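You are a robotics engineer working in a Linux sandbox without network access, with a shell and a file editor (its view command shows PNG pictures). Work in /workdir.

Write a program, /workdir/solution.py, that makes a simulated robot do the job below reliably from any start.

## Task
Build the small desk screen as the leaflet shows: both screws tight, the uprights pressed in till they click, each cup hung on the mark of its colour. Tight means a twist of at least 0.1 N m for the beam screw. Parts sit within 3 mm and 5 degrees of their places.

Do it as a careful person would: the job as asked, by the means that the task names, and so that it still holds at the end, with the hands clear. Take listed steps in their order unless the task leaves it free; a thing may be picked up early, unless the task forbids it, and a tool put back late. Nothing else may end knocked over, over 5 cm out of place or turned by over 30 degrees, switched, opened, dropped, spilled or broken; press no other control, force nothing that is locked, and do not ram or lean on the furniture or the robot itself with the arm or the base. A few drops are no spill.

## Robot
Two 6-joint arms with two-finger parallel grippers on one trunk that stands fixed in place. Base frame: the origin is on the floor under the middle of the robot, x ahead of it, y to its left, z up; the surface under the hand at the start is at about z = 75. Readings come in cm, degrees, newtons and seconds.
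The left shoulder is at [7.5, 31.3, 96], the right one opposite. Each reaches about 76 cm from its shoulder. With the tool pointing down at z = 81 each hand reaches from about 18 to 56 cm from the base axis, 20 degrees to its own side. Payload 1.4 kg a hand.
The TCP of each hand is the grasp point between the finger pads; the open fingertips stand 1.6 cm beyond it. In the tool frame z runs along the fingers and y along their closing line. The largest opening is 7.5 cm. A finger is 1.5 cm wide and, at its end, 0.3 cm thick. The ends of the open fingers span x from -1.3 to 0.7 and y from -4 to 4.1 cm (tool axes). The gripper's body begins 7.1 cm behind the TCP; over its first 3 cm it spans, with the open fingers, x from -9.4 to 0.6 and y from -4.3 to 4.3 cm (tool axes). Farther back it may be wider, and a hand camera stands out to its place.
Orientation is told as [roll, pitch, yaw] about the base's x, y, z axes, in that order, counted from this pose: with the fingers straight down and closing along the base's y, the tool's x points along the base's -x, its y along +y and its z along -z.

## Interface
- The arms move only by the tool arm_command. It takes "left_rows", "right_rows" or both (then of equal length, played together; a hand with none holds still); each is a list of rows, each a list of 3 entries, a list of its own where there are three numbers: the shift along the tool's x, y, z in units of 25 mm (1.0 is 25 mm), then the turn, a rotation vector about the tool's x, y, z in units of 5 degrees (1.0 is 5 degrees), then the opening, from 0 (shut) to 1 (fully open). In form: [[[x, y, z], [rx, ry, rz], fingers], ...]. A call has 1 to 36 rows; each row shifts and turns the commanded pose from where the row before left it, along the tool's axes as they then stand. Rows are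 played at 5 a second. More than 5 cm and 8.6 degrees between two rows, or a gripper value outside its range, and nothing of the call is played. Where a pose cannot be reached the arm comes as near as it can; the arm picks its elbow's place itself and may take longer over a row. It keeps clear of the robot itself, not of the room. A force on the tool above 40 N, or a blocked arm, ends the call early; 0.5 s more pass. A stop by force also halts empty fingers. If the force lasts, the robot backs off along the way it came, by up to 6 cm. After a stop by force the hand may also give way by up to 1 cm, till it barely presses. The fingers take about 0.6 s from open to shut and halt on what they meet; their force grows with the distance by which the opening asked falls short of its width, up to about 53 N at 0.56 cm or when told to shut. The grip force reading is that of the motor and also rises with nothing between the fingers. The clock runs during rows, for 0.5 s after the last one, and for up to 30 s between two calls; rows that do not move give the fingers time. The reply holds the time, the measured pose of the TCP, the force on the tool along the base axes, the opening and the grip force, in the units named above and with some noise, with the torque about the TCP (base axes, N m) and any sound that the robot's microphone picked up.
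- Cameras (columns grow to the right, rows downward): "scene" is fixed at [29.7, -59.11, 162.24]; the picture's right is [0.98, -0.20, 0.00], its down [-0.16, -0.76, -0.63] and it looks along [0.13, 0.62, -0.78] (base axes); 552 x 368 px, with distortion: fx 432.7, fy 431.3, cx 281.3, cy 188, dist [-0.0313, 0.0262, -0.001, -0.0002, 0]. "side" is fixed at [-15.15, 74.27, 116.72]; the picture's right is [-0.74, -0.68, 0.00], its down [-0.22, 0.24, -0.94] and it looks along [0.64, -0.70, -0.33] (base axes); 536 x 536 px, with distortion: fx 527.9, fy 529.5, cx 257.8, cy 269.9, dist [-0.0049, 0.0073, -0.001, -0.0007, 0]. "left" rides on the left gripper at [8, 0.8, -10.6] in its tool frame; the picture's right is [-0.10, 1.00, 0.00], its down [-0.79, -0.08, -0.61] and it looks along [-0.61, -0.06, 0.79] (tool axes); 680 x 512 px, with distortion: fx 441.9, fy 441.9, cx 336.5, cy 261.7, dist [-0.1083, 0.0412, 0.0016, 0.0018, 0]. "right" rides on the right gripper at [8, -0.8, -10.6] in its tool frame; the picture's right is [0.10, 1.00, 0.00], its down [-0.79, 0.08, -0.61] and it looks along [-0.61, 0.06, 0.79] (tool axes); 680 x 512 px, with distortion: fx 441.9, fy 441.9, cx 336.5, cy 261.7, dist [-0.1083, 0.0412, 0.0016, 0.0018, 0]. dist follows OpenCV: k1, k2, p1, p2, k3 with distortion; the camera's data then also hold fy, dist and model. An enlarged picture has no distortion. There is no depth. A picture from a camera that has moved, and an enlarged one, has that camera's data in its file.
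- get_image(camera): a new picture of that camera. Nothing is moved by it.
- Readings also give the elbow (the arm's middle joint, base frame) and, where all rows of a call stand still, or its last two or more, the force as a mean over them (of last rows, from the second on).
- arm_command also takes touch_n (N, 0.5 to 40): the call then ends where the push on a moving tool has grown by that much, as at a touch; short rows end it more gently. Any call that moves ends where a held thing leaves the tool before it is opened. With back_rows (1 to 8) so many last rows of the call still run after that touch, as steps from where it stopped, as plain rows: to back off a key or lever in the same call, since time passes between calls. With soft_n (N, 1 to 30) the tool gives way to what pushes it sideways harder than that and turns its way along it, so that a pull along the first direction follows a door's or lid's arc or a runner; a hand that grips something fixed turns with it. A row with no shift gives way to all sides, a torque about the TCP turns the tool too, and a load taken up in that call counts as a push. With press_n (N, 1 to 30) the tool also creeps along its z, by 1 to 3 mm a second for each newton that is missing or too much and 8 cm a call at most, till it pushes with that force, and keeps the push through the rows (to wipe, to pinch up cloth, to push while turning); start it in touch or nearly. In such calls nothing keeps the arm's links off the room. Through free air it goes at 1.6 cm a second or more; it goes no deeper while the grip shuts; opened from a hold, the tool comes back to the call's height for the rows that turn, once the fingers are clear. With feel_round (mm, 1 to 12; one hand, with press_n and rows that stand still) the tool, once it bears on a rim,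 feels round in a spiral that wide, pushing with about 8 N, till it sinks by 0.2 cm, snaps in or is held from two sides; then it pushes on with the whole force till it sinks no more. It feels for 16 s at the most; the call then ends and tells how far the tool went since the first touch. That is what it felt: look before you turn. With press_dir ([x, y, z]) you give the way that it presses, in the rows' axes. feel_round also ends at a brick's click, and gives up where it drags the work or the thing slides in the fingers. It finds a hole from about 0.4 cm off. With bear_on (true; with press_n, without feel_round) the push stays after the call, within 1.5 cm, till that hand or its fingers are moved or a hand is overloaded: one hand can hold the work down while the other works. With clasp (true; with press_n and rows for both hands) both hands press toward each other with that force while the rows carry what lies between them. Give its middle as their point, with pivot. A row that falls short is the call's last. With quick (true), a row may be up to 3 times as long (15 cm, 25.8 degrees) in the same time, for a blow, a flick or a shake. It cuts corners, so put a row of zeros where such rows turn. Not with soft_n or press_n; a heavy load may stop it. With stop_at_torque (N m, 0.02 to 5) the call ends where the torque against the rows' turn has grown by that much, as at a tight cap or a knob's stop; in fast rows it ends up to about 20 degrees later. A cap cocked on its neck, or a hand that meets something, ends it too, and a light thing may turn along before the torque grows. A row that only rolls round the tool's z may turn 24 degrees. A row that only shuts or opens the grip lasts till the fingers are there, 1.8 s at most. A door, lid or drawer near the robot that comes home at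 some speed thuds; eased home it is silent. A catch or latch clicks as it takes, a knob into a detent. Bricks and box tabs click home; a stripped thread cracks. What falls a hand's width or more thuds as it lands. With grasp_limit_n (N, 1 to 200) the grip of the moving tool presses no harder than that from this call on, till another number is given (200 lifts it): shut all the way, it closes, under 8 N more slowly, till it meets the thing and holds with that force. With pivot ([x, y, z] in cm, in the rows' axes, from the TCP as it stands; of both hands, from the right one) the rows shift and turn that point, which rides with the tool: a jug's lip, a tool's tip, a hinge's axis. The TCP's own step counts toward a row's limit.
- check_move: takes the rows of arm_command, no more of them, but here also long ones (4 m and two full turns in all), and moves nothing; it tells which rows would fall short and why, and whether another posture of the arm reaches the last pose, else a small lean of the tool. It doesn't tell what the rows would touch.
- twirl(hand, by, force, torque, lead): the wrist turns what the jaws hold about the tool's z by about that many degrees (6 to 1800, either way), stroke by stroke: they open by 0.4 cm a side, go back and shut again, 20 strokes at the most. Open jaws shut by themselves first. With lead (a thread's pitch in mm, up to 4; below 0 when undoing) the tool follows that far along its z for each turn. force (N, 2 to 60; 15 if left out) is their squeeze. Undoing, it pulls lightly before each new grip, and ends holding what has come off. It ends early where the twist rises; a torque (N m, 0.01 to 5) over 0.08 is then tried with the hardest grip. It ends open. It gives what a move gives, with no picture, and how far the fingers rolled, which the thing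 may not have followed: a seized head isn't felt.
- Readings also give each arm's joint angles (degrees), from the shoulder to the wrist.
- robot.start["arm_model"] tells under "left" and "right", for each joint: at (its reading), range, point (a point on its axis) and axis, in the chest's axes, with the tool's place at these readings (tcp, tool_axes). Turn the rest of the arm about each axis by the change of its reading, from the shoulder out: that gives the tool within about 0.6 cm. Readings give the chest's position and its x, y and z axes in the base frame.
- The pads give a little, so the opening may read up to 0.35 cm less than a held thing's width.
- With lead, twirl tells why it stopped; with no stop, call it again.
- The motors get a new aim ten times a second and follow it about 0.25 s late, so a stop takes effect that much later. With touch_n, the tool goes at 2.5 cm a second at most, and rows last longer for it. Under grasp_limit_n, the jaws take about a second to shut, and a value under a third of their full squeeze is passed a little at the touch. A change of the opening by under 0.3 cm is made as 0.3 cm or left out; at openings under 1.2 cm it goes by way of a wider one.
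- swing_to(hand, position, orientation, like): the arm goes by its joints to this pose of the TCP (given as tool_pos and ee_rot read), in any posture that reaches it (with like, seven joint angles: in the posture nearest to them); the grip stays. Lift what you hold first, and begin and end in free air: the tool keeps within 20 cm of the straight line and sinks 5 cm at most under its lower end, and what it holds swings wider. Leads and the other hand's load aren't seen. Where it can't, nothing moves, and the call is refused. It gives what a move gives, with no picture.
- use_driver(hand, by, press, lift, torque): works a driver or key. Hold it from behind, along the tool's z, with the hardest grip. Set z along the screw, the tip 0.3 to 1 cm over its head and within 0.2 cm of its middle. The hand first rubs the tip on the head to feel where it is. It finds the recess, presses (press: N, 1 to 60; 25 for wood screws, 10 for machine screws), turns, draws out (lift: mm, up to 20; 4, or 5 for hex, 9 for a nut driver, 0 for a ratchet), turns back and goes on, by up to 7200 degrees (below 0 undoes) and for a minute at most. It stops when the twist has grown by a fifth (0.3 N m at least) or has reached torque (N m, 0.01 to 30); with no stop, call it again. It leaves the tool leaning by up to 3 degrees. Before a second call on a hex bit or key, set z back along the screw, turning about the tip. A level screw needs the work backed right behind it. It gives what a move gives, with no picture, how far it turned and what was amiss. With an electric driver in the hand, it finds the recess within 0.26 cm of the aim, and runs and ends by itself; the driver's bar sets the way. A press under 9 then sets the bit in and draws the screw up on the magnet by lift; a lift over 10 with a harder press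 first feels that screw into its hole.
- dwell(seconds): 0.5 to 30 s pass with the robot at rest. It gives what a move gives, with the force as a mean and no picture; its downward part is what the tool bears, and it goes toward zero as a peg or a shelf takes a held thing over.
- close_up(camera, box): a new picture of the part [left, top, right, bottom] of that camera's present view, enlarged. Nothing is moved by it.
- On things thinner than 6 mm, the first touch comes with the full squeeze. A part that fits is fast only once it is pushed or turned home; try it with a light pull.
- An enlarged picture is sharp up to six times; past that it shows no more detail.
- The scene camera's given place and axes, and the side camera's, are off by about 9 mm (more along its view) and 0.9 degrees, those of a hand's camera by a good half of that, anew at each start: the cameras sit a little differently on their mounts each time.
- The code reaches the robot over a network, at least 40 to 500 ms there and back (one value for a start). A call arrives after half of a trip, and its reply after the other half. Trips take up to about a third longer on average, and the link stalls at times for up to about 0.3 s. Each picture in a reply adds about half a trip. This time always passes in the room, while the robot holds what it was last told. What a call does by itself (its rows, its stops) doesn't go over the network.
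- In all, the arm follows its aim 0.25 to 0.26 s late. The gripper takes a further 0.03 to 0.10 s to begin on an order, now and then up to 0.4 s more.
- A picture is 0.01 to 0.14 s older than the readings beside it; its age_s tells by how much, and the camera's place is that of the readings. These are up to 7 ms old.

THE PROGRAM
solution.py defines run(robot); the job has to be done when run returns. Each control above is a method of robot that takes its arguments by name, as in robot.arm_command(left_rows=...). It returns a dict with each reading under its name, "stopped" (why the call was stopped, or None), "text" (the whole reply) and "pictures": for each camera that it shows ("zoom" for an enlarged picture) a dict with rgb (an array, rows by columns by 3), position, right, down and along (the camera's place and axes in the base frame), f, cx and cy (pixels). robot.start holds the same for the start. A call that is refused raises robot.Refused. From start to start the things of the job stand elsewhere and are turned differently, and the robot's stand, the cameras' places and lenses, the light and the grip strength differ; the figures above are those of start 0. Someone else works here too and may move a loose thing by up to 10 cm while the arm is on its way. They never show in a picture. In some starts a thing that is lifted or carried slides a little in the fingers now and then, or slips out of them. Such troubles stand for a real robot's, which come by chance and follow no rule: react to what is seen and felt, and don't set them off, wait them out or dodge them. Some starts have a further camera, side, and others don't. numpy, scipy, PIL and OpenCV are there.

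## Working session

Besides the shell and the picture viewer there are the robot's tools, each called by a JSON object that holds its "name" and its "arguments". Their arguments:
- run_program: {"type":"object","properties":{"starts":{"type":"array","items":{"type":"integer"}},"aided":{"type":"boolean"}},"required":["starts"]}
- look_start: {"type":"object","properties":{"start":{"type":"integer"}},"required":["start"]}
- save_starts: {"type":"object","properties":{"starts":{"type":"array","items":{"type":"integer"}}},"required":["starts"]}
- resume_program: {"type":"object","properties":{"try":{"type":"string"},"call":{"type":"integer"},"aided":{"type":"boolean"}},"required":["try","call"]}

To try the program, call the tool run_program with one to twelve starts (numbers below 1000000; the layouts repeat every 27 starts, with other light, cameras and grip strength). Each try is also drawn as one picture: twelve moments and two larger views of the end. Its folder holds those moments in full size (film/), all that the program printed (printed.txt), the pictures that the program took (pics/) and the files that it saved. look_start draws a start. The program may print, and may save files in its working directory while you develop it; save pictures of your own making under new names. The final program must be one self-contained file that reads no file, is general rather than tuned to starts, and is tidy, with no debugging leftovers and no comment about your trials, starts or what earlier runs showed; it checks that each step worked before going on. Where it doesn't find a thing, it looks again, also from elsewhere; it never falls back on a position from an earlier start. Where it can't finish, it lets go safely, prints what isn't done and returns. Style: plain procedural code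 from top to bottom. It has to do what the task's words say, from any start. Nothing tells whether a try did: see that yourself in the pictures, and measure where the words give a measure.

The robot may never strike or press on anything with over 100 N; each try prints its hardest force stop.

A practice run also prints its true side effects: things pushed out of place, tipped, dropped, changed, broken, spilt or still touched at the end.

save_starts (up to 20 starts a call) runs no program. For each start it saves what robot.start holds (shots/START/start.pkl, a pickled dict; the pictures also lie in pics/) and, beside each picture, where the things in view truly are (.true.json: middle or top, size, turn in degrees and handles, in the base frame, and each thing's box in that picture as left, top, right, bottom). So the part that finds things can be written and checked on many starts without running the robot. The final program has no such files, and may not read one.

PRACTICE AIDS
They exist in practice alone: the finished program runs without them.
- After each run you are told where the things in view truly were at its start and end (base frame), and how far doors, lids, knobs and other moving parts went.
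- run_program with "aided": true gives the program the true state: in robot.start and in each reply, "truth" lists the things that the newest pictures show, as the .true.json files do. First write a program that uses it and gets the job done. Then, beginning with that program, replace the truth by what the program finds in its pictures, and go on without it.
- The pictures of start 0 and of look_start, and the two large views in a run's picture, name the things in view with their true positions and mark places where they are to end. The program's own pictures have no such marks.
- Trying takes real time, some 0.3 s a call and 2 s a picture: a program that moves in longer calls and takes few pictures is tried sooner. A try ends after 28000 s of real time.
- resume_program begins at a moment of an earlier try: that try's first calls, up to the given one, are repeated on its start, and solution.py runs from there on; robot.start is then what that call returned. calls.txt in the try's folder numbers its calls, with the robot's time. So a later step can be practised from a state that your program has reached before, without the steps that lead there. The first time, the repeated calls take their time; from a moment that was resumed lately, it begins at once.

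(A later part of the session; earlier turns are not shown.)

```bash
cd /workdir/dev; cat parts.py belief.py find.py
```

```text
from kin import *
# ---------------------------------------------------------------- the parts of the kit
# Each part has its origin in the middle of the face that it rests on; long parts lie along x.
# The screen's front is on the foot's -y side, and a cup's hook points along the cup's +y.

STUD, POST, MARK = 10.0, 17.2, 10.5
CUPS = {"pen": (2.3, 3.35, 8.9), "clip": (2.5, 3.35, 5.4), "note": (2.9, 3.15, 6.9)}
HOOK, LIP = 2.68, 0.36
SPACERS, SCREWS, UPRIGHTS = ("spacer 1", "spacer 2"), ("screw 1", "screw 2"), ("upright 1", "upright 2")
SLATS = ("brown slat", "beige slat", "teal slat")
FITTINGS = {"screw 1": shift(7.26, -1.5, 3), "screw 2": shift(3.26, -1.5, 3),
            "upright 1": shift(-0.26, 1.5, 2.8), "upright 2": shift(-6.26, 1.5, 2.8)}


def end_patches(colour, near, far, half, z):
    """Patches on the top of a long part: one all along it and one at each end."""
    return [patch(colour, (a, -half, z), (b, half, z)) for a, b in ((-far, far), (-far, -near), (near, far))]


def foot_shape():
    mark = [(-1.3, -2.69, 0.8), (1.3, -2.69, 0.8), (0, -4.62, 0.8)]
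    edges = [rounded_rim((-17, 17), (-5, 5), 1.56, 0.8, Z, 0.13), rounded_rim((-17, 17), (-5, 5), 1.56, 0, -Z, 0.13, 0.3)]
    edges += [line(mark[i], mark[i - 1]) for i in range(3)]
    for x in (-STUD, STUD):
        edges += [rod(x, 0, 0.6, 0.8, 4.6, 0.5), ring((x, 0, 4.79), 0.6, radius=0.16), ring((x, 0, 4.79), 0.29, hole=True)]
    patches = [patch("dark", (-16, -4, 0.8), (16, 4, 0.8)), patch("yellow", (-0.3, -3.7, 0.8), (0.3, -3.0, 0.8), 0.2)]
    return shape([box((-17, -5, 0), (17, 5, 0.8))] + [drum(x, 0, 0.6, 0, 4.8) for x in (-STUD, STUD)], edges, patches)


def spacer_shape():
    edges = [ring((0, 0, 3), 2.6, radius=0.045), ring((0, 0, 0), 2.6, -Z, radius=0.045, weight=0.5), rod(0, 0, 2.6, 0, 3),
             ring((0, 0, 3), 0.75, hole=True)]
    return shape([drum(0, 0, 2.6, 0, 3)], edges, [patch("white", (-1.7, -1.7, 3), (1.7, 1.7, 3))], 0)


def beam_shape():
    low, high = (-19, -2, 0), (19, 2, 2.4)
    holes = [ring((s * x, 0, 2.4), size, hole=True) for s in (-1, 1) for x, size in ((POST, 0.718), (STUD, 0.34))]
    return shape([box(low, high)], [block_edges(low, high, 0.025, 0.4)] + holes, end_patches("grey", 11, 16, 1.5, 2.4), 180)


def screw_shape():
    edges = [ring((0, 0, 0.41), 0.44), ring((0, 0, 0.28), 0.55, weight=0.5), ring((0, 0, 0), 0.55, -Z), rod(0, 0, 0.55, 0, 0.3),
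             rod(0, 0, 0.3, -1.95, 0), ring((0, 0, -2), 0.3, -Z, radius=0.1)]
    solids = [drum(0, 0, 0.55, 0, 0.29), drum(0, 0, 0.43, 0, 0.41), drum(0, 0, 0.29, -2, 0)]
    return shape(solids, edges, [patch("grey", (-0.3, -0.3, 0.4), (0.3, 0.3, 0.4))], 0)


def upright_shape():
    base, peg = ((-1.39, -1.05, 0), (1.39, 1.05, 0.7)), ((-0.67, -0.67, -1.8), (0.67, 0.67, 0))
    flanges = [((-1.39, -1.05, 0.7), (1.39, -0.655, 14)), ((-1.39, 0.655, 0.7), (1.39, 1.05, 14))]
    solids = [box(*block) for block in flanges + [base, peg]] + [box((-0.38, -0.7, 0), (0.38, 0.7, 14.1)), drum(0, 0, 0.4, 14, 15.2)]
    edges = np.vstack([block_edges(*block, 0.015) for block in flanges + [base, peg]])
    edges = [edges[edges[:, 2] < 13.9], rod(0, 0, 0.403, 14.3, 15.15), ring((0, 0, 15.3), 0.403, radius=0.19)]
    edges += [line((a * 0.38, -0.655, 0.7), (a * 0.38, 0.655, 0.7), a * X, Z, weight=0.5) for a in (-1, 1)]
    for a, b in product((-1, 1), repeat=2):
        edges.append(line((a * 0.38, b * 0.655, 0.8), (a * 0.38, b * 0.655, 14), a * X, -b * Y, weight=0.5))
        edges.append(line((-1.39, a * 0.85 + b * 0.2, 14.18), (1.39, a * 0.85 + b * 0.2, 14.18), Z, b * Y, 0.13))
    return shape(solids, edges, [patch("slate", (-0.5, 0, 1), (0.5, 0, 13))], 180)


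def slat_shape(colour):
    low, high = (-16.68, -0.6, 0), (16.68, 0.6, 4.4)
    return shape([box(low, high)], [block_edges(low, high, 0.12, 0.6)], end_patches(colour, 13.5, 16.3, 0.15, 4.4), 180)


def rail_shape():
    low, high = (-19, -1.1, 0), (19, 1.1, 1.4)
    edges = [block_edges(low, high, 0.025, 0.4)] + [ring((x, 0, 1.4), 0.478, hole=True) for x in (-POST, POST)]
    edges += [line((x + side, -1.1, 1.4), (x + side, 1.1, 1.4)) for x in (-MARK, 0, MARK) for side in (-2.2, 2.2)]
    patches = [patch(colour, (x - 1.7, -0.7, 1.4), (x + 1.7, 0.7, 1.4)) for colour, x in (("blue", -MARK), ("yellow", 0), ("red", MARK))]
    return shape([box(low, high)], edges, patches)


def cup_shape(name, colour):
    half, length, top = CUPS[name]
    back, rim = length - HOOK, top - 0.4
    plate, lip = ((-1.5, back - 0.3, rim), (1.5, length, top)), ((-1.5, length - LIP, top - 1.9), (1.5, length, top))
    bumper = (-1.17, back, 0.26), (1.17, back + 0.5, 0.95)
    edges = [rounded_rim((-half, half), (-length, back), 0.51, rim, Z, 0.1),
             rounded_rim((0.3 - half, half - 0.3), (0.3 - length, back - 0.3), 0.36, rim, Z, 0.1, 0.5, True),
             rounded_rim((-half, half), (-length, back), 0.51, 0, -Z, 0.32, 0.4)]
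    edges += [line((s * half, y, 0), (s * half, y, rim), s * X, out, 0.51) for s in (-1, 1) for y, out in ((-length, -Y), (back, Y))]
    for low, high in (plate, lip, bumper):
        rows = block_edges(low, high, 0.02)
        seam = (abs(rows[:, 1] - length + LIP) < 0.05) & (rows[:, 2] > top - 0.1) & (abs(rows[:, 3]) > 0.9)
        edges.append(rows[~seam])
    solids = [box(*plate), box(*lip), box(*bumper), box((0.3 - half, 0.3 - length, 0), (half - 0.3, back - 0.3, 0.4))]
    solids += [box((0.4 - half, y, 0), (half - 0.4, y + 0.28, rim - 0.03)) for y in (-length, back - 0.28)]
    solids += [box((x, 0.4 - length, 0), (x + 0.28, back - 0.4, rim - 0.03)) for x in (-half, half - 0.28)]
    return shape(solids, edges, [patch(colour, (0.8 - half, 0.8 - length, 1), (half - 0.8, back - 0.8, rim)),
                                 patch(colour, (-1, back, top), (1, length - 0.4, top), 0.5)])


def block_shape():
    low, high = (-9.26, -4.02, 0), (9.26, 4.02, 2.2)
    return shape([box(low, high)], [block_edges(low, high, 0.05, 0.4)], [patch("wood", (1.5, -3.5, 2.2), (8.8, 3.5, 2.2))], 180)


SHAPES = {"foot": foot_shape(), "beam": beam_shape(), "rail": rail_shape(), "block": block_shape(),
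          "pen": cup_shape("pen", "blue"), "clip": cup_shape("clip", "yellow"), "note": cup_shape("note", "red"),
          "teal slat": slat_shape("teal"), "brown slat": slat_shape("brown"), "beige slat": slat_shape("beige"),
          "upright 1": upright_shape(), "upright 2": upright_shape(), "spacer 1": spacer_shape(), "spacer 2": spacer_shape(),
          "screw 1": screw_shape(), "screw 2": screw_shape()}
REST = [box((-10, -5.5, -0.6), (10, 5.5, 0))] + [box((x - 0.9, -5.5, 0), (x + 0.9, 5.5, 1.4)) for x in (-9, 9)]

# Where each part belongs, in the foot's axes.
SEATS = {"spacer 1": shift(-STUD, 0, 0.8), "spacer 2": shift(STUD, 0, 0.8), "beam": shift(z=3.8),
         "screw 1": shift(-STUD, 0, 6.2), "screw 2": shift(STUD, 0, 6.2), "upright 1": shift(-POST, 0, 6.2), "upright 2": shift(POST, 0, 6.2),
         "brown slat": shift(z=6.9), "beige slat": shift(z=11.3), "teal slat": shift(z=15.7), "rail": shift(z=20.4)}
SEATS.update({name: shift(x, (HOOK + LIP) / 2 - CUPS[name][1], 22.2 - CUPS[name][2]) for name, x in zip(CUPS, (-MARK, 0, MARK))})


def group_shape(base, riders):
    """The shape of a thing together with the parts that stand on it, each at its pose."""
    solids, edges, patches = list(SHAPES[base]["solids"]), [SHAPES[base]["edges"]], list(SHAPES[base]["patches"][:1])
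    for name, T in riders.items():
        part, offset = SHAPES[name], T[:3, 3]
        rows = part["edges"].copy()
        rows[:, :12] = (rows[:, :12].reshape(-1, 4, 3) @ T[:3, :3].T).reshape(-1, 12) + np.r_[offset, np.zeros(9)]
        edges.append(rows)
        solids += [box(low + offset, high + offset, cuts @ shift(*-offset)) for low, high, cuts in part["solids"]]
        patches += [(colour, spots + offset, 0.5) for colour, spots, _ in part["patches"][:1] if np.ptp(spots) > 2]
    return shape(solids, edges, patches, 360 if riders else SHAPES[base]["period"])


def kind_of(name):
    return "slat" if name in SLATS else "cup" if name in CUPS else name.split()[0]
from parts import *
# ---------------------------------------------------------------- what the robot believes
# One Kalman filter holds the errors of both arms and the place of every thing. A place is told
# in the axes of the thing's carrier: the room (None), a hand, or another thing.

PLAY = np.array([0.16, 0.04, 0.03, 0.04, 0.11, 0.1])
SLACK = np.array([0.1, 0.05, 0.06, 0.09, 0.09, 0.09])
ARM_DOUBT = {"offset": [0.3, 0.5, 0.5, 1.8, 1.8, 2.2], "base": [0.9, 0.4, 0.2, 0.2, 0.45, 0.1],
             "mount": [0.36, 0.36, 0.48, 0.3, 0.3, 0.3], "slack": SLACK}
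KEYS = [(hand, part) for hand in HANDS for part in ARM_DOUBT] + list(SHAPES) + ["group"]
SLOT = {key: slice(6 * i, 6 * i + 6) for i, key in enumerate(KEYS)}
COVER = np.zeros((6 * len(KEYS), 6 * len(KEYS)))
ARM, PLACE, CARRIER = {}, {}, {}
RANDOM = np.random.default_rng(1)


def read_joints(reply, hand):
    """The joint angles of a reply, sharpened by its finer reading of the tool's pose."""
    roll, pitch, yaw = reply[hand + "_ee_rot"]
    tool = pose(turn(Z, yaw) @ turn(Y, pitch) @ turn(X, roll) @ DOWN, reply[hand + "_tool_pos"])
    q, side = reply[hand + "_joint angles"], SIDE[hand]
    angles = np.array([-side * q[0], q[1], q[3], q[4], side * (q[5] - 90), side * q[6]])
    frames = link_frames(hand, angles)
    rates, weight = joint_rates(frames, frames[6]), 1 / np.repeat([0.012, 0.05], 3) ** 2
    return angles + np.linalg.solve(rates.T @ (rates * weight[:, None]) + np.eye(6) / 0.04 ** 2, rates.T @ (weight * gap(frames[6], tool)))


def joint_rates(frames, T):
    """How frame T moves, in its own axes, for one degree of each joint."""
    return np.array([carry_over(inverse(T) @ frame)[:, 3 + axis] for frame, axis in zip(frames, AXES)]).T


def begin_belief(reply):
    COVER[:] = 0
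    PLACE.clear()
    CARRIER.clear()
    for hand in HANDS:
        ARM[hand] = {"read": read_joints(reply, hand), "width": reply[hand + "_opening"], "play": np.zeros(6),
                     "offset": np.array([0, 0.3, -0.15, 0, 0, 0]), "slack": np.zeros(6),
                     "base": nudge(np.array([0, 0, -0.17, 0, -1, 0])), "mount": camera_mount(hand)}
        for part, doubt in ARM_DOUBT.items():
            loosen((hand, part), doubt)


def arm_base(hand):
    return shift(*BASE[hand]) @ ARM[hand]["base"] @ shift(*-BASE[hand])


def arm_frames(hand, read=None):
    """Where the links and the tool truly are at these joint readings."""
    arm = ARM[hand]
    read = arm["read"] if read is None else read
    frames = link_frames(hand, read + arm["offset"] + arm["slack"] + arm["play"] + sag(hand, read))
    return [arm_base(hand) @ frame for frame in frames]


def reading_for(hand, T):
    """The joint readings at which the tool truly is at T, and the degrees of room that the joints have there."""
    arm = ARM[hand]
    angles, stretch = joints_for(hand, inverse(arm_base(hand)) @ T)
    angles = angles - arm["offset"] - arm["slack"] - arm["play"]
    read = angles - sag(hand, angles - sag(hand, angles))
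    return read, np.minimum(np.minimum(read - LOWEST, HIGHEST - read).min(-1), 15 * stretch)


def arm_has_moved(hand, read):
    """Take a new reading; the links lag in their play, and what was learnt of this posture fades."""
    arm, slot = ARM[hand], SLOT[hand, "slack"]
    change = read - arm["read"]
    arm["read"], arm["play"] = read, np.clip(arm["play"] - change, -PLAY, PLAY)
    kept = np.exp(-abs(change).max() / 10 - np.minimum(abs(change), 0.5) * 10 * PLAY)
    arm["slack"] = arm["slack"] * kept
    COVER[slot] *= kept[:, None]
    COVER[:, slot] *= kept
    loosen((hand, "slack"), SLACK * np.sqrt(1 - kept ** 2))


def where(key):
    """The pose of a thing or a hand in the room."""
    if key is None or key in HANDS:
        return arm_frames(key)[6] if key else np.eye(4)
    return where(CARRIER[key]) @ PLACE[key]


def camera_pose(hand):
    return where(hand) @ ARM[hand]["mount"]


def error_rates(key):
    """How a thing or a hand moves, in the room's axes, with each of the filter's errors."""
    rates = np.zeros((6, len(COVER)))
    if key in HANDS:
        rates[:, SLOT[key, "offset"]] = rates[:, SLOT[key, "slack"]] = joint_rates(arm_frames(key), np.eye(4))
        rates[:, SLOT[key, "base"]] = carry_over(shift(*BASE[key]) @ ARM[key]["base"])
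    elif key:
        rates = error_rates(CARRIER[key])
        rates[:, SLOT[key]] = carry_over(where(key))
    return rates


def relative_rates(name, carrier):
    return carry_over(inverse(where(name))) @ (error_rates(name) - error_rates(carrier))


def loosen(key, doubt):
    COVER[SLOT[key], SLOT[key]] += np.diag(np.square(doubt))


def loosen_arms(degrees):
    for hand in HANDS:
        loosen((hand, "slack"), np.full(6, degrees))


def flat_slip(name, slide, twist):
    """The covariance of a thing's sliding and turning on what it stands on."""
    spread = np.kron(np.eye(2), where(name)[:3, :3].T) * [slide, slide, 0.01, 0.02, 0.02, twist]
    return spread @ spread.T


def grip_slip(name, slide, twist):
    """The covariance of a thing's sliding and turning between the fingers."""
    spread = carry_over(inverse(PLACE[name])) * [slide, slide / 5, slide, twist / 3, twist, twist / 5]
    return spread @ spread.T


def loosen_flat(name, slide, twist):
    COVER[SLOT[name], SLOT[name]] += flat_slip(name, slide, twist)


def loosen_grip(name, slide, twist):
    COVER[SLOT[name], SLOT[name]] += grip_slip(name, slide, twist)


def forget(name):
    COVER[SLOT[name]] = COVER[:, SLOT[name]] = 0
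    PLACE.pop(name, None)
    CARRIER.pop(name, None)


def believe(name, carrier, place, doubt):
    forget(name)
    PLACE[name], CARRIER[name] = place, carrier
    loosen(name, doubt)


def attach(name, carrier):
    """From now on the thing rides with another carrier."""
    rates = relative_rates(name, carrier)
    PLACE[name], CARRIER[name] = inverse(where(carrier)) @ where(name), carrier
    COVER[SLOT[name]] = rates @ COVER
    COVER[:, SLOT[name]] = COVER @ rates.T


def relabel(name, likeness):
    """Give a thing other axes, in which it looks the same."""
    rates, PLACE[name] = carry_over(inverse(likeness)), PLACE[name] @ likeness
    COVER[SLOT[name]] = rates @ COVER[SLOT[name]]
    COVER[:, SLOT[name]] = COVER[:, SLOT[name]] @ rates.T


def learn(rates, matrix, vector):
    """Take in a measurement, given as information about the motion that these rates describe."""
    spread = COVER @ rates.T
    gain = spread @ np.linalg.inv(np.eye(6) + matrix @ rates @ spread)
    change = gain @ vector
    COVER[:] -= gain @ matrix @ spread.T
    COVER[:] = (COVER + COVER.T) / 2
    for name in PLACE:
        PLACE[name] = PLACE[name] @ nudge(change[SLOT[name]])
    for hand, arm in ARM.items():
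        for part in ("offset", "slack"):
            arm[part] = arm[part] + change[SLOT[hand, part]]
        for part in ("base", "mount"):
            arm[part] = arm[part] @ nudge(change[SLOT[hand, part]])


def suppose(name, carrier, place, doubt):
    """Take in that a thing is near this place on a carrier, as its fit or its support demands."""
    matrix = np.diag(1 / np.square(doubt))
    learn(relative_rates(name, carrier), matrix, matrix @ gap(where(name), where(carrier) @ place))


def riders_of(name):
    return {other: PLACE[other] for other in PLACE if CARRIER[other] == name}


def held_by(hand):
    return next(iter(riders_of(hand)), None)
from belief import *
# ---------------------------------------------------------------- finding and following things in pictures
# A colour is told against the table's: log red over green, log blue over green, log brightness,
# then how far its hue and its brightness may stray.

COLOURS = {"grey": (-0.16, 0.20, 0.12, 0.07, 0.35), "white": (-0.15, 0.23, 0.58, 0.07, 0.3), "dark": (-0.17, 0.27, -0.55, 0.08, 0.6),
           "teal": (-0.69, 0.24, 0, 0.2, 0.7), "brown": (0.13, 0.08, -0.13, 0.06, 0.5), "beige": (-0.09, 0.11, 0.44, 0.06, 0.3),
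           "wood": (0.11, -0.11, 0.14, 0.07, 0.4), "blue": (-0.72, 0.77, 0.1, 0.3, 1), "yellow": (0.08, -1.1, 0.2, 0.5, 1),
           "red": (0.9, 0.14, 0.2, 0.35, 1), "slate": (-0.17, 0.25, -0.35, 0.09, 0.9)}
TABLE_TOP = np.array([[17, -55], [82, 68]])
FURNITURE = {"table": box((19, -90, 60), (100, 90, TABLE)), "shelf": box((-40, -70, 60), (14.5, 70, 90.5)),
             "trunk": box((-40, -15, 60), (9, 15, 150)), "leaflet": box((67, -40, TABLE), (95, 11, 108)),
             "screwdriver": box((60, -44, TABLE), (70, -12, 78.3))}
GLIMPSES = {}
FIT_FLOOR = np.diag(np.repeat([0.008, 0.03], 3) ** 2)
END_ON_DOUBT = np.diag(np.square([0.5, 0.02, 0.4, 1, 1.5, 0.1]))


def solids_in_view(hand, skip=()):
    """Everything that may hide something, in the axes of this hand's camera."""
    solids = [solid for other in HANDS for solid in body_solids(arm_frames(other), ARM[other]["width"], other != hand)]
    for name in PLACE:
        if name not in skip:
            T = where(name)
            solids += [(T,) + solid for solid in SHAPES[name]["solids"]]
    to_camera = inverse(camera_pose(hand))
    return [(to_camera @ solid[0],) + solid[1:] for solid in solids]


def rays_through(view, pixels):
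    lens = np.array([[view["f"][0], 0, view["centre"][0]], [0, view["f"][1], view["centre"][1]], [0, 0, 1]])
    flat = cv2.undistortPoints(np.asarray(pixels, float)[:, None, :], lens, view["dist"])[:, 0]
    return np.c_[flat, np.ones(len(flat))]


def points_at_height(camera, rays, height):
    rays = rays @ camera[:3, :3].T
    return camera[:3, 3] + rays * ((height - camera[2, 3]) / np.minimum(rays[:, 2], -0.05))[:, None]


def on_table(points):
    return ((points[..., :2] > TABLE_TOP[0]) & (points[..., :2] < TABLE_TOP[1])).all(-1)


def bare_pixels(hand, view):
    """A mask, at a quarter of the size, of where no known thing stands before the table, and one of the table itself."""
    rows, columns = np.mgrid[2:view["size"][1]:4, 2:view["size"][0]:4]
    camera = camera_pose(hand)
    points = points_at_height(camera, rays_through(view, np.c_[columns.ravel(), rows.ravel()]), TABLE)
    furniture = [(inverse(camera),) + FURNITURE[key] for key in ("shelf", "leaflet")]
    bare = ~hidden(apply(inverse(camera), points), solids_in_view(hand) + furniture)
    return bare.reshape(rows.shape), (bare & on_table(points)).reshape(rows.shape)


def colour_shades(hand, view):
    """The picture's colours against the table's, at a quarter of the size."""
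    level = np.log(cv2.blur(view["smooth"], (3, 3))[2::4, 2::4] + 3)
    shades = np.dstack([level[..., 0] - level[..., 1], level[..., 2] - level[..., 1], level.max(2)])
    table = bare_pixels(hand, view)[1]
    return shades - np.median(shades[table] if table.sum() > 200 else shades.reshape(-1, 3), axis=0)


def colour_match(shades, colour):
    red, blue, bright, hue_room, bright_room = COLOURS[colour]
    miss = (((shades - (red, blue, bright)) / (hue_room, hue_room, bright_room)) ** 2).sum(-1)
    return 1 / (1 + (miss / 2) ** 2)


def quarter_lookup(image, at):
    u, v = np.moveaxis(np.clip(at / 4, 0, np.array(image.shape[1::-1]) - 1).astype(int), -1, 0)
    return image[v, u]


def pose_scores(view, bare, matches, outline, rows, poses, width):
    """How well edges and colours bear out each of many poses, given in the camera's axes."""
    R, p = poses[:, :3, :3].transpose(0, 2, 1), poses[:, None, :3, 3]
    sight = unit(-p @ poses[:, :3, :3] - rows[:, :3])
    round_side = ~rows[:, 6:9].any(1)
    facing = round_side | (np.maximum((sight * rows[:, 6:9]).sum(-1), (sight * rows[:, 9:12]).sum(-1)) > 0.04)
    out = np.where(round_side[:, None], unit(np.cross(rows[:, 3:6], sight)), unit(rows[:, 6:9] + rows[:, 9:12]))
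    points, tangent = (rows[:, :3] + rows[:, 12:13] * out) @ R + p, rows[:, 3:6] @ R
    at = project(view, points)
    along = tangent[..., :2] * points[..., 2:] - points[..., :2] * tangent[..., 2:]
    near = 1 / (1 + (edge_misses(view, at, along[..., ::-1] * [-1, 1]) / width) ** 2)
    shown = ((at > 0) & (at < view["size"])).all(-1) & quarter_lookup(bare, at)
    weight = facing * abs(rows[:, 13])
    edge_score = (np.where(shown, near, 0.35) * weight).sum(1) / weight.sum(1)
    colour_score = 0
    for colour, spots, share in outline["patches"]:
        at = project(view, spots @ R + p)
        shown = ((at > 0) & (at < view["size"])).all(-1) & quarter_lookup(bare, at)
        colour_score += share * np.where(shown, quarter_lookup(matches[colour], at), 0.3).mean(1)
    return edge_score * colour_score / sum(share for _, _, share in outline["patches"])


def likely_places(hand, view, shades, bare, name, rest):
    """The best few places for a thing that lies as the pose rest says, but anywhere and turned any way."""
    outline, camera = SHAPES[name], camera_pose(hand)
    matches = {colour: colour_match(shades, colour) * bare for colour, _, _ in outline["patches"]}
    colour, spots, _ = outline["patches"][0]
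    pixels = np.argwhere(matches[colour] > 0.5)[:, ::-1] * 4 + 2
    if len(pixels) < 6:
        return []
    spots = apply(rest, spots[RANDOM.integers(len(spots), size=3000)])
    hits = points_at_height(camera, rays_through(view, pixels[RANDOM.integers(len(pixels), size=3000)]), spots[:, 2])
    yaws = RANDOM.uniform(-180, 180, 3000)
    guesses = np.c_[(hits - (flat_poses(np.c_[0 * hits[:, :2], yaws])[:, :3, :3] @ spots[..., None])[..., 0])[:, :2], yaws]
    guesses = guesses[on_table(guesses)]
    if len(guesses) < 30:
        return []
    rows = outline["edges"][RANDOM.permutation(len(outline["edges"]))[:110]]
    length = np.ptp(apply(rest, rows[:, :3])[:, :2], axis=0).max()
    scores = pose_scores(view, bare, matches, outline, rows[:50], inverse(camera) @ flat_poses(guesses) @ rest, 10)
    guesses = guesses[np.argsort(-scores)[:24]]
    for stride, width in ((2, 8), (1.5, 6), (1, 5), (0.6, 4), (0.4, 3), (0.2, 3)):
        steps = RANDOM.normal(size=(24, 30, 3)) * RANDOM.uniform(0.1, 1, (24, 30, 3)) * stride * [max(1, length / 12), 1, 120 / length]
        steps[:, 0] = 0
        steps[..., :2] = steps[..., :2] @ flat_poses(guesses)[:, :2, :2].transpose(0, 2, 1)
        tries = guesses[:, None, :] + steps
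        scores = pose_scores(view, bare, matches, outline, rows, inverse(camera) @ flat_poses(tries.reshape(-1, 3)) @ rest, width)
        scores = scores.reshape(24, 30)
        guesses, scores = tries[np.arange(24), scores.argmax(1)], scores.max(1)
    best = []
    for k in np.argsort(-scores):
        distinct = all(np.hypot(*(guesses[k] - other)[:2]) > 1.5 or abs(wrap(guesses[k][2] - other[2], outline["period"] or 1)) > 20 for other in best)
        if scores[k] > max(0.2, 0.7 * scores.max()) and distinct:
            best.append(guesses[k])
    trace("   likely", name, scores.max(), best[:3])  #dbg
    return [flat_poses(guess) @ rest for guess in best[:3]]


def camera_rates(hand, name):
    rates = error_rates(hand)
    rates[:, SLOT[hand, "mount"]] = carry_over(camera_pose(hand))
    return carry_over(inverse(where(name))) @ (error_rates(name) - rates)


def softened(fit, doubt):
    """A fit whose information allows for errors of this covariance, which its pictures don't show."""
    factor = np.linalg.inv(np.eye(6) + fit["matrix"] @ doubt)
    return {**fit, "matrix": factor @ fit["matrix"], "vector": factor @ fit["vector"]}


def fit_outline(views, outline, expected, rates, solids, widening=0, floor=FIT_FLOOR):
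    """Fit an outline to the pictures near where the filter expects it, without changing the filter."""
    cover = rates @ COVER @ rates.T + floor + widening
    T = search_pose(views, outline, expected, cover, solids, RANDOM)
    T, matrix, vector, share, count = refine_pose(views, outline, T, expected, cover, solids)
    move = gap(expected, T)
    return softened({"rates": rates, "matrix": matrix, "vector": vector + matrix @ move, "pose": T,
                     "share": share, "count": count, "surprise": move @ np.linalg.solve(cover, move)}, floor)


def is_end_on(hand, name):
    """A hand's camera sees the slat in that hand end on, and can't tell its height or its tilt."""
    return name in SLATS and CARRIER[name] == hand


def fit_thing(hand, views, name, widening=0):
    """Fit a thing, as one piece with the parts that ride on it."""
    riders, expected = riders_of(name), inverse(camera_pose(hand)) @ where(name)
    floor = FIT_FLOOR * (6 if riders else 1) + END_ON_DOUBT * is_end_on(hand, name)
    return fit_outline(views, group_shape(name, riders), expected, camera_rates(hand, name), solids_in_view(hand, [name, *riders]), widening, floor)


def colour_fit(hand, view, shades, name, T):
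    """For a thing at T (in the camera's axes): how well its worst patch has its colour, and whether all are in plain sight."""
    solids, matches, plain = solids_in_view(hand, [name]), [], True
    for colour, spots, _ in SHAPES[name]["patches"]:
        points = apply(T, spots)
        shown = in_picture(view, points, 8) & ~hidden(points, solids)
        plain &= shown.mean() > 0.7 and unit(points.mean(0)) @ camera_pose(hand)[2, :3] < -0.5
        if shown.mean() > 0.3:
            matches.append(colour_match(quarter_lookup(shades, project(view, points[shown])), colour).mean())
    return min(matches, default=1.0), plain


def follow(hand, views, name, least=0.5, may_slip=False):
    """Correct the filter by what the pictures show of a thing; tells the share of its outline that was there.

    Where it may have slipped, in the fingers or on the table, a clearly better fit farther off is taken.
    """
    fit = fit_thing(hand, views, name)
    may_slip = may_slip and CARRIER[name] in (None, *HANDS) and not is_end_on(hand, name)
    if may_slip and fit["count"] >= 12 and (fit["share"] < 0.75 or fit["surprise"] > 25):
        slip = grip_slip(name, 0.6, 5) if CARRIER[name] else flat_slip(name, 0.8, 4)
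        wide = max((fit_thing(hand, views, name, size * slip) for size in (0.1, 1)), key=lambda trial: trial["share"])
        if wide["count"] >= 20 and wide["share"] > max(0.67, 0.12 + fit["share"] * (fit["surprise"] < 40)):
            trace("  SLIPPED", hand, name, fit["share"], fit["surprise"], wide["share"], gap(inverse(camera_pose(hand)) @ where(name), wide["pose"]))  #dbg
            COVER[SLOT[name], SLOT[name]] += slip
            loosen_arms(0.12)
            fit = wide
    good = fit["count"] >= 12 and fit["share"] >= least and fit["surprise"] < 40
    trace("   follow", hand, name, fit["count"], fit["share"], fit["surprise"], gap(inverse(camera_pose(hand)) @ where(name), fit["pose"]), "" if good else "REJECT") if fit["count"] else 0  #dbg
    if good:
        learn(fit["rates"], fit["matrix"], fit["vector"])
    return fit["share"] if good else 0.0


def follow_fingers(hand, view):
    """The fingers in a hand's own picture tell how its camera sits on the mount."""
    expected, rates = inverse(ARM[hand]["mount"]), np.zeros((6, len(COVER)))
    rates[:, SLOT[hand, "mount"]] = -carry_over(ARM[hand]["mount"])
    fit = fit_outline([view], finger_outline(hand, ARM[hand]["width"]), expected, rates, [])
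    trace("   fingers", hand, fit["count"], fit["share"], fit["surprise"], gap(camera_mount(hand), inverse(fit["pose"])))  #dbg
    if fit["share"] > 0.5:
        fit = softened(fit, 25 * FIT_FLOOR)
        learn(rates, fit["matrix"], fit["vector"])


def discover(hand, view, shades, name, rests):
    """Search a picture for a thing whose place is not known, and believe in it if outline and colours fit.

    A thing that fits but is not all in plain sight is only noted among the glimpses.
    """
    bare, best = bare_pixels(hand, view)[0], (0.55, None, None, False)
    for place in [place for rest in rests for place in likely_places(hand, view, shades, bare, name, rest)]:
        believe(name, None, place, np.zeros(6))
        loosen_flat(name, 2.5, 5)
        rates, sight = camera_rates(hand, name), unit((inverse(place) @ camera_pose(hand))[:3, 3])
        across = np.zeros((6, 6))
        across[:3, :3] = (np.eye(3) - np.outer(sight, sight)) / 0.7 ** 2
        cover = rates @ COVER @ rates.T + FIT_FLOOR
        fit = fit_thing(hand, [view], name, np.linalg.inv(np.linalg.inv(cover) + across) - cover)
        colour, plain = colour_fit(hand, view, shades, name, fit["pose"])
        merit = fit["share"] * min(1, 0.5 + colour) * (fit["surprise"] < 25) * (fit["count"] >= 10)
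        trace("   discover", name, place[:2, 3], yaw_of(place), fit["count"], "share", fit["share"], "colour", colour, plain, fit["surprise"], "merit", merit)  #dbg
        best = max(best, (merit, place, fit, plain and fit["count"] > 20), key=lambda entry: entry[0])
        forget(name)
    merit, place, fit, plain = best
    if plain and merit > 0.7:
        believe(name, None, place, np.zeros(6))
        loosen_flat(name, 2.5, 5)
        learn(fit["rates"], fit["matrix"], fit["vector"])
    elif fit:
        GLIMPSES.setdefault(name, []).append((merit * fit["count"] ** 0.3, place))
```

```bash
cd /workdir/dev; cat devrun.py trace0.py x1.py; W=190 ./tv 037_start11 "track\|viewpoint\|travel" | awk '/===== screw1/{p=1} p' | head -120
```

```text
from build import *
import pickle,time as _time,os,copy,traceback
DEV={'n':0,'t':0,'truth':{},'views':[],'pic':None,'draw':True,'log':[]}
KIND={'screen foot':('foot',2.4),'round spacer':('spacer',1.5),'short beam':('beam',1.2),'felt slat':('slat',2.2),'top rail':('rail',0.7),'grooved upright':('upright',6.75),'beam screw':('screw',-0.8),'fittings block':('block',1.1),'pen cup':('pen',4.4),'clip cup':('clip',2.7),'note cup':('note',3.4)}
class Proxy:
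    def __init__(s,r): s.r=r; s.start=r.start; s.Refused=r.Refused
    def __getattr__(s,n):
        def f(**k):
            DEV['n']+=1
            if DEV['t']>DEV.get('cap',4200): raise TimeoutError('cap')
            r=getattr(s.r,n)(**k); DEV['t']=r.get('time',DEV['t'])
            if r.get('truth'): DEV['truth']=r['truth']
            if r.get('pictures'): DEV['pic']=(DEV['n'],{kk:v for kk,v in list(r['pictures'].values())[0].items() if kk!='rgb'})
            extra=[l for l in r['text'].split('\n') if not l.startswith(('stops so far','time','left_','right_','chest','left joints','right joints','truth'))]
            if extra and n not in('get_image','close_up'): trace('REPLY',DEV['n'],n,' | '.join(extra)[:600])
            DEV['reply']=r
            DEV['log'].append((DEV['n'],n,{a:b for a,b in k.items() if 'rows' not in a},{a:b for a,b in r.items() if a not in('pictures','text','truth')},{h:ARM[h].get('aim') for h in ARM}))
            return r
        return f
def keep_view(hand): DEV['views'].append((hand,{h:(ARM[h]['read'].copy(),ARM[h]['width']) for h in HANDS},DEV['pic']))
def overlay(hand,view):
    im=view['smooth']; im=(255*(np.clip(im/np.percentile(im,99.5),0,1))**0.7).astype(np.uint8)[...,::-1].copy()
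    Ci=inverse(camera_pose(hand))
    for name in PLACE:
        T=Ci@where(name); e=visible_edges(view,SHAPES[name],T,[],spacing=7)
        if len(e['local'])==0: continue
        e=visible_edges(view,SHAPES[name],T,solids_in_view(hand,[name]),spacing=7)
        if len(e['local'])==0: continue
        at,n,_,_=edge_pixels(view,e,T); off,there,_=find_edges(view,at,n,2)
        for p,ok in zip(at,there&(abs(off)<1.3)): cv2.circle(im,(int(p[0]*8),int(p[1]*8)),7,(0,255,0) if ok else (0,0,255),-1,cv2.LINE_AA,3)
    return im
def show(hand,views):
    trace('  SHOW',DEV['n']-len(views)+1,hand,len(views),'t',DEV['t'])
    if DEV['draw']:
        for i,v in enumerate(views): cv2.imwrite(f"ov_{DEV['n']-len(views)+1+i:04d}_{hand}.jpg",overlay(hand,v))
def against_truth(things=None):
    things=things or DEV['truth']; things=things.get('things',things) if isinstance(things,dict) else things
    out=[]
    for name in PLACE:
        T=where(name); best=None
        for t in things:
            if t['name'] in KIND and KIND[t['name']][0] in name.split():
                d=apply(T,(0,0,KIND[t['name']][1]))-t['centre']
                if best is None or np.linalg.norm(d)<np.linalg.norm(best[0]): best=(d,wrap(yaw_of(T)-t['yaw'],SHAPES[name]['period'] or 1e-3),t['tilt'])
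        if best: out.append((name,)+best)
    return out
STATE=['ARM','PLACE','CARRIER','FIXTURES','NOTES']
def checkpoint(tag):
    trace('CHECKPOINT',tag,'call',DEV['n'],'t',DEV['t'],'cpu',_time.process_time())
    pickle.dump(({k:globals()[k] for k in STATE if k in globals()},COVER,DEV['n']),open(f'cp_{tag}.pkl','wb'))
def restore(path):
    st,cov,DEV['n']=pickle.load(open(path,'rb')); COVER[:]=cov
    for k,v in st.items():
        if k in STATE: globals()[k].clear(); globals()[k].update(v)
    for h in ARM: ARM[h].setdefault('lost',False); ARM[h].setdefault('dropped',False); ARM[h].setdefault('held',0); ARM[h].setdefault('refused',[])
def harness(robot,body):
    TRACE.append(open('trace.txt','w')); robot=Proxy(robot); cv2.setNumThreads(1)
    try: body(robot)
    except Exception: trace(traceback.format_exc()); print(traceback.format_exc()[-700:])
    finally:
        pickle.dump((DEV['views'],DEV['log']),open('log.pkl','wb')); trace('END calls',DEV['n'],'t',DEV['t'],'cpu',_time.process_time())
def truth_list():
    t=DEV['truth']; return t.get('things',t) if isinstance(t,dict) else t
def final_truth(robot):
    things={}
    for cam in ('scene','left','right'):
        robot.get_image(camera=cam)
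        for t in truth_list(): things[(t['name'],tuple(t['centre']))]=t
    foot=[t for t in things.values() if t['name']=='screen foot']
    if foot:
        F=flat_pose(*foot[0]['centre'][:2],foot[0]['yaw'])
        trace('FINAL',[(t['name'].split()[0],apply(inverse(F),t['centre']),t['tilt']) for t in things.values() if t['name'] in KIND and t['centre'][2]>77.25 and t is not foot[0]])
def screws_truth():
    return [(x['centre'][2],x['yaw']) for x in truth_list() if x['name']=='beam screw' and x['centre'][2]>79]
import numpy as _np
TRACE=[]
def _fmt(x):
    if isinstance(x,(float,_np.floating)): return f'{x:.2f}'
    if isinstance(x,_np.ndarray): return '['+' '.join(f'{v:.2f}' for v in x.ravel())+']'
    if isinstance(x,(list,tuple)): return '('+' '.join(_fmt(v) for v in x)+')'
    return str(x)
def trace(*a):
    s=' '.join(_fmt(x) for x in a)
    if TRACE: TRACE[0].write(s+'\n'); TRACE[0].flush()
def show(*a): pass
def checkpoint(*a): pass
def body(robot):
    job(robot); final_truth(robot)
def run(robot): harness(robot,body)
```

```bash
cd /workdir/dev; W=200 ./tv 037_start11 "track\|viewpoint\|travel" | awk '/===== screw 1/{p=1} p' | head -110
```

```text
===== screw 1
  grasp left screw 1 appeal 8.00 8.00 8.00 at [0.00 0.00 1.55] lean 0.00 1.10
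  grasp right screw 1 appeal -2031.91 -998.95 -114.18 at [0.00 0.00 1.55] lean 0.00 1.10
  is there screw 1 0.90
  is there screw 1 0.95
   settle left [0.04 0.02 -0.00 -0.06 0.38 0.02] 3
  gripped screw 1 0.94 1.10 [-0.02 -0.05 0.01 0.17 -0.34 -0.02]
  in hand screw 1 [-0.04 -0.02 -0.01 1.60 0.16 -0.03] 0.94
  watch left screw 1 (0.96 0.93 0.98) [-0.08 0.19 4.34 0.11 -0.04 0.15]
  watch right screw 1 (0.93 0.94 1.00) [-0.18 0.18 4.56 0.08 -0.15 0.19]
   settle left [-0.02 0.01 -0.00 -0.15 1.28 -0.75] 9
  watch left screw 1 (0.98 0.98 0.98) [-0.07 0.00 2.21 0.04 -1.29 0.96]
  watch right screw 1 (0.91 0.93 1.00) [-0.08 0.01 2.22 0.06 -1.26 0.96]
   settle left [0.01 -0.00 -0.01 -0.20 1.34 -0.98] 2
  watch left screw 1 (0.98 0.98 0.98) [-0.08 0.06 2.22 0.15 -1.33 0.99]
  watch right screw 1 (0.92 0.95 1.00) [-0.09 0.07 2.22 0.17 -1.30 0.99]
   dip 0.20 [-0.08 0.08 2.22 0.19 -1.30 0.98] [2.22]
   dip 0.60 [-0.08 0.09 2.20 0.21 -1.29 1.04] [2.20]
   dip 1.00 [-0.04 -0.09 1.50 -0.63 -1.47 1.04] [1.50]
  watch left screw 1 (0.98 0.99 0.96) [-0.03 -0.09 1.48 -0.76 -1.42 0.92]
  watch right screw 1 (0.92 0.93 1.00) [-0.05 -0.09 1.49 -0.74 -1.35 0.92]
ENTER screw 1 0 2.00 [0.00 -0.11 1.49] [-0.05 -0.09 1.49 -0.74 -1.35 0.92]
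CHECKPOINT entered_screw 1 call 495 t 716.20 cpu 68.33
LOWER [-0.04 0.10 0.54 0.04 -0.16 0.05]
  watch left screw 1 (0.98 0.99 0.94) [-0.00 0.04 0.56 -0.03 -0.17 -0.06]
  watch right screw 1 (0.94 0.95 0.00) [-0.00 0.04 0.56 -0.01 -0.16 -0.06]
CENTRE [-0.01 -0.02 -0.07 0.48 -0.14 0.04] [-0.01 -0.02 -0.02 0.49 0.03 0.09]
CHECKPOINT in_screw 1 call 505 t 734.00 cpu 69.77
   settle left [-0.06 0.03 -0.09 -0.01 0.37 0.02] 5
STROKE h 0.48 ((80.80 -36.00)) w 0.94 [0.05 0.09 0.00] head [0.27 0.03 1.67]
   settle left [-0.09 0.03 -0.13 -0.05 0.53 0.51] 7
STROKE h 0.42 ((80.80 147.00)) w 0.94 [0.06 0.06 0.02] head [0.17 0.02 1.79]
   settle left [0.01 0.08 -0.09 0.00 0.29 0.63] 2
STROKE h 0.37 ((80.70 -23.00)) w 0.95 [0.07 0.05 0.03] head [0.11 0.02 1.80]
   settle left [-0.03 -0.05 -0.08 -0.44 0.56 0.16] 7
STROKE h 0.32 ((80.70 175.00)) w 0.94 [0.07 0.02 0.04] head [0.23 0.04 1.78]
   settle left [0.03 -0.07 -0.08 -0.60 0.16 0.70] 5
STROKE h 0.28 ((80.70 3.00)) w 0.94 [0.05 0.01 0.09] head [0.13 0.04 1.85]
   settle left [-0.01 0.06 -0.10 -0.46 0.16 0.42] 4
STROKE h 0.23 ((80.60 -167.00)) w 0.94 [0.11 0.08 0.04] head [0.22 0.04 1.83]
   settle left [-0.11 0.05 -0.09 -0.74 -0.14 0.88] 7
STROKE h 0.18 ((80.60 26.00)) w 0.95 [0.04 0.06 0.04] head [0.33 0.06 1.78]
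   settle left [-0.00 0.04 -0.08 -0.79 -0.64 0.61] 7
STROKE h 0.13 ((80.50 -135.00)) w 0.90 [0.05 0.07 0.05] head [0.28 0.06 1.84]
   settle left [0.01 0.02 -0.08 -0.85 -0.74 0.44] 2
STROKE h 0.08 ((80.50 152.00)) w 0.92 [0.20 0.30 0.21] head [0.11 0.08 1.80]
  SLIPPED left foot 0.70 3.93 0.83 [0.05 -0.23 -0.03 -0.10 -0.10 -1.50]
   settle left [-0.03 -0.07 -0.08 -0.99 -0.44 0.27] 5
STROKE h 0.07 ((80.50 146.00)) w 0.90 [0.25 0.19 0.10] head [0.20 0.11 1.84]
   settle left [0.01 -0.06 -0.06 -0.94 -0.75 0.64] 5
STROKE h 0.06 ((80.50 140.00)) w 0.92 [0.22 0.15 0.14] head [0.32 0.09 1.87]
PUT screw 1 True ((screw 1 [0.51 -0.26 -0.05] 0.00 0))
CHECKPOINT done_screw 1 call 689 t 1017.60 cpu 82.98
===== screw 2
  grasp left screw 2 appeal 8.00 8.00 8.00 at [0.00 0.00 1.55] lean 0.00 1.10
  grasp right screw 2 appeal -2484.68 -1225.34 8.00 at [0.00 0.00 1.55] lean 0.00 1.10
  is there screw 2 0.95
  is there screw 2 0.93
   settle left [0.01 -0.01 -0.03 -0.35 0.33 0.11] 9
  gripped screw 2 0.95 1.10 [-0.01 0.02 0.03 0.35 -0.33 -0.09]
  in hand screw 2 [0.04 0.01 0.02 0.24 -0.19 -0.11] 0.95
  watch left screw 2 (0.00 0.00 0.99) [-0.29 0.17 4.27 0.27 -0.10 0.33]
  watch right screw 2 (0.00 0.00 1.00) [-0.34 0.18 4.33 0.30 -0.13 0.36]
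  is there foot 0.00
  is there foot 0.00
FIND AGAIN foot [40.29 1.11 74.99]
   likely group 0.30 ([41.22 -0.15 38.38] [40.50 0.79 -136.37] [39.49 2.28 -141.92])
   discover group [41.22 -0.15] 38.38 406 share 0.48 colour 0.14 False 12.12 merit 0.31
   discover group [40.50 0.79] -136.37 393 share 0.51 colour 0.13 False 5.50 merit 0.32
   discover group [39.49 2.28] -141.92 394 share 0.50 colour 0.13 False 1.22 merit 0.32
   likely group 0.27 ([40.33 0.55 44.49] [40.36 1.07 -137.15] [40.38 2.85 37.12])
   discover group [40.33 0.55] 44.49 420 share 0.45 colour 0.10 False 6.58 merit 0.27
   discover group [40.36 1.07] -137.15 400 share 0.48 colour 0.10 False 4.10 merit 0.29
   discover group [40.38 2.85] 37.12 421 share 0.54 colour 0.10 False 1.15 merit 0.32
   likely group 0.28 ([40.67 0.68 44.46] [39.54 1.87 -140.85] [39.45 1.79 37.78])
   discover group [40.67 0.68] 44.46 491 share 0.55 colour 0.14 True 5.88 merit 0.35
   discover group [39.54 1.87] -140.85 474 share 0.57 colour 0.15 True 0.50 merit 0.37
   discover group [39.45 1.79] 37.78 491 share 0.52 colour 0.14 True 0.38 merit 0.33
   likely group 0.18 ()
   likely group 0.29 ([41.74 -0.54 38.13] [40.46 0.24 -135.63] [39.51 2.16 -141.59])
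   discover group [41.74 -0.54] 38.13 282 share 0.63 colour 0.10 True 17.68 merit 0.38
   discover group [40.46 0.24] -135.63 263 share 0.58 colour 0.10 False 7.24 merit 0.35
   discover group [39.51 2.16] -141.59 263 share 0.56 colour 0.09 False 0.66 merit 0.33
   likely group 0.28 ([51.80 76.34 79.89])
   discover group [51.80 76.34] 79.89 180 share 0.32 colour 0.12 False 4.76 merit 0.20
   likely group 0.35 ([40.32 2.73 -142.38] [40.79 0.48 44.78] [39.31 1.85 37.15])
   discover group [40.32 2.73] -142.38 299 share 0.71 colour 0.08 True 2.24 merit 0.41
   discover group [40.79 0.48] 44.78 307 share 0.66 colour 0.08 True 8.92 merit 0.38
   discover group [39.31 1.85] 37.15 307 share 0.66 colour 0.08 True 0.21 merit 0.38
   likely group 0.19 ()
   likely group 0.30 ([39.48 1.59 -141.38] [40.13 2.24 39.26] [40.52 0.78 46.30])
   discover group [39.48 1.59] -141.38 337 share 0.60 colour 0.15 False 0.59 merit 0.39
   discover group [40.13 2.24] 39.26 355 share 0.57 colour 0.18 True 0.83 merit 0.39
   discover group [40.52 0.78] 46.30 353 share 0.57 colour 0.17 True 5.99 merit 0.38
   likely group 0.15 ()
   likely group 0.29 ([40.88 -0.57 -140.51] [40.33 1.07 -134.00] [41.41 -0.23 38.79])
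   discover group [40.88 -0.57] -140.51 270 share 0.56 colour 0.11 False 10.36 merit 0.34
   discover group [40.33 1.07] -134.00 270 share 0.57 colour 0.11 False 5.73 merit 0.35
   discover group [41.41 -0.23] 38.79 292 share 0.60 colour 0.11 False 12.35 merit 0.37
   likely group 0.26 ([62.97 78.28 -102.06] [63.90 82.19 80.41] [59.71 74.91 80.38])
   discover group [62.97 78.28] -102.06 100 share 0.35 colour 0.20 False 8.22 merit 0.24
   discover group [63.90 82.19] 80.41 75 share 0.52 colour 0.56 False 5.55 merit 0.52
   discover group [59.71 74.91] 80.38 97 share 0.39 colour 0.01 False 0.24 merit 0.20
   likely group 0.34 ([41.47 -0.38 37.90] [40.30 0.81 46.49] [39.58 2.25 -143.50])
   discover group [41.47 -0.38] 37.90 311 share 0.42 colour 0.08 False 0.40 merit 0.24
   discover group [40.30 0.81] 46.49 298 share 0.61 colour 0.07 False 7.45 merit 0.35
   discover group [39.58 2.25] -143.50 292 share 0.65 colour 0.07 False 0.92 merit 0.37
   likely group 0.23 ([42.72 3.31 -135.61] [40.95 2.29 -139.43] [40.30 0.86 45.50])
   discover group [42.72 3.31] -135.61 115 share 0.72 colour 0.76 False 0.26 merit 0.72
   discover group [40.95 2.29] -139.43 109 share 0.98 colour 0.62 False 3.15 merit 0.98
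```

```bash
cd /workdir/dev; ls ../runs/037_start11/ov_0[4-7]* | sed 's/.*ov_//' | tr '\n' ' ' | cut -c1-2000; grep -n "REPLY\|STOPPED" ../runs/037_start11/trace.txt | cut -c1-220 | sed -n 1,40p
```

```text
0400_right.jpg 0401_right.jpg 0402_left.jpg 0403_left.jpg 0404_left.jpg 0406_right.jpg 0407_right.jpg 0408_left.jpg 0409_left.jpg 0410_left.jpg 0412_right.jpg 0413_right.jpg 0414_left.jpg 0415_left.jpg 0416_left.jpg 0422_right.jpg 0423_right.jpg 0424_left.jpg 0425_left.jpg 0426_left.jpg 0428_right.jpg 0429_right.jpg 0430_left.jpg 0431_left.jpg 0432_left.jpg 0442_left.jpg 0443_left.jpg 0444_left.jpg 0448_left.jpg 0449_left.jpg 0451_left.jpg 0452_left.jpg 0460_left.jpg 0461_left.jpg 0467_left.jpg 0468_left.jpg 0469_right.jpg 0470_right.jpg 0480_left.jpg 0481_left.jpg 0482_right.jpg 0483_right.jpg 0485_left.jpg 0486_left.jpg 0487_right.jpg 0488_right.jpg 0492_left.jpg 0493_left.jpg 0494_right.jpg 0495_right.jpg 0497_left.jpg 0498_left.jpg 0499_right.jpg 0500_right.jpg 0509_left.jpg 0510_left.jpg 0514_left.jpg 0515_left.jpg 0530_left.jpg 0531_left.jpg 0548_left.jpg 0549_left.jpg 0561_left.jpg 0562_left.jpg 0579_left.jpg 0580_left.jpg 0595_left.jpg 0596_left.jpg 0610_left.jpg 0611_left.jpg 0628_left.jpg 0629_left.jpg 0646_left.jpg 0647_left.jpg 0659_left.jpg 0660_left.jpg 0675_left.jpg 0676_left.jpg 0692_left.jpg 0693_left.jpg 0695_left.jpg 0696_left.jpg 0710_left.jpg 0711_left.jpg 0717_left.jpg 0718_left.jpg 0719_right.jpg 0720_right.jpg 0723_right.jpg 0726_right.jpg 0730_right.jpg 0733_right.jpg 0736_right.jpg 0739_left.jpg 0742_right.jpg 0745_left.jpg 0748_right.jpg 0751_left.jpg 0754_right.jpg 0757_left.jpg 0760_right.jpg 0763_left.jpg 0766_right.jpg 0771_left.jpg 0774_right.jpg 
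```

```bash
cd /workdir/dev; ./mg 037_start11 3 600 628 646 659 675 717 719
```

```text
(no output)
```

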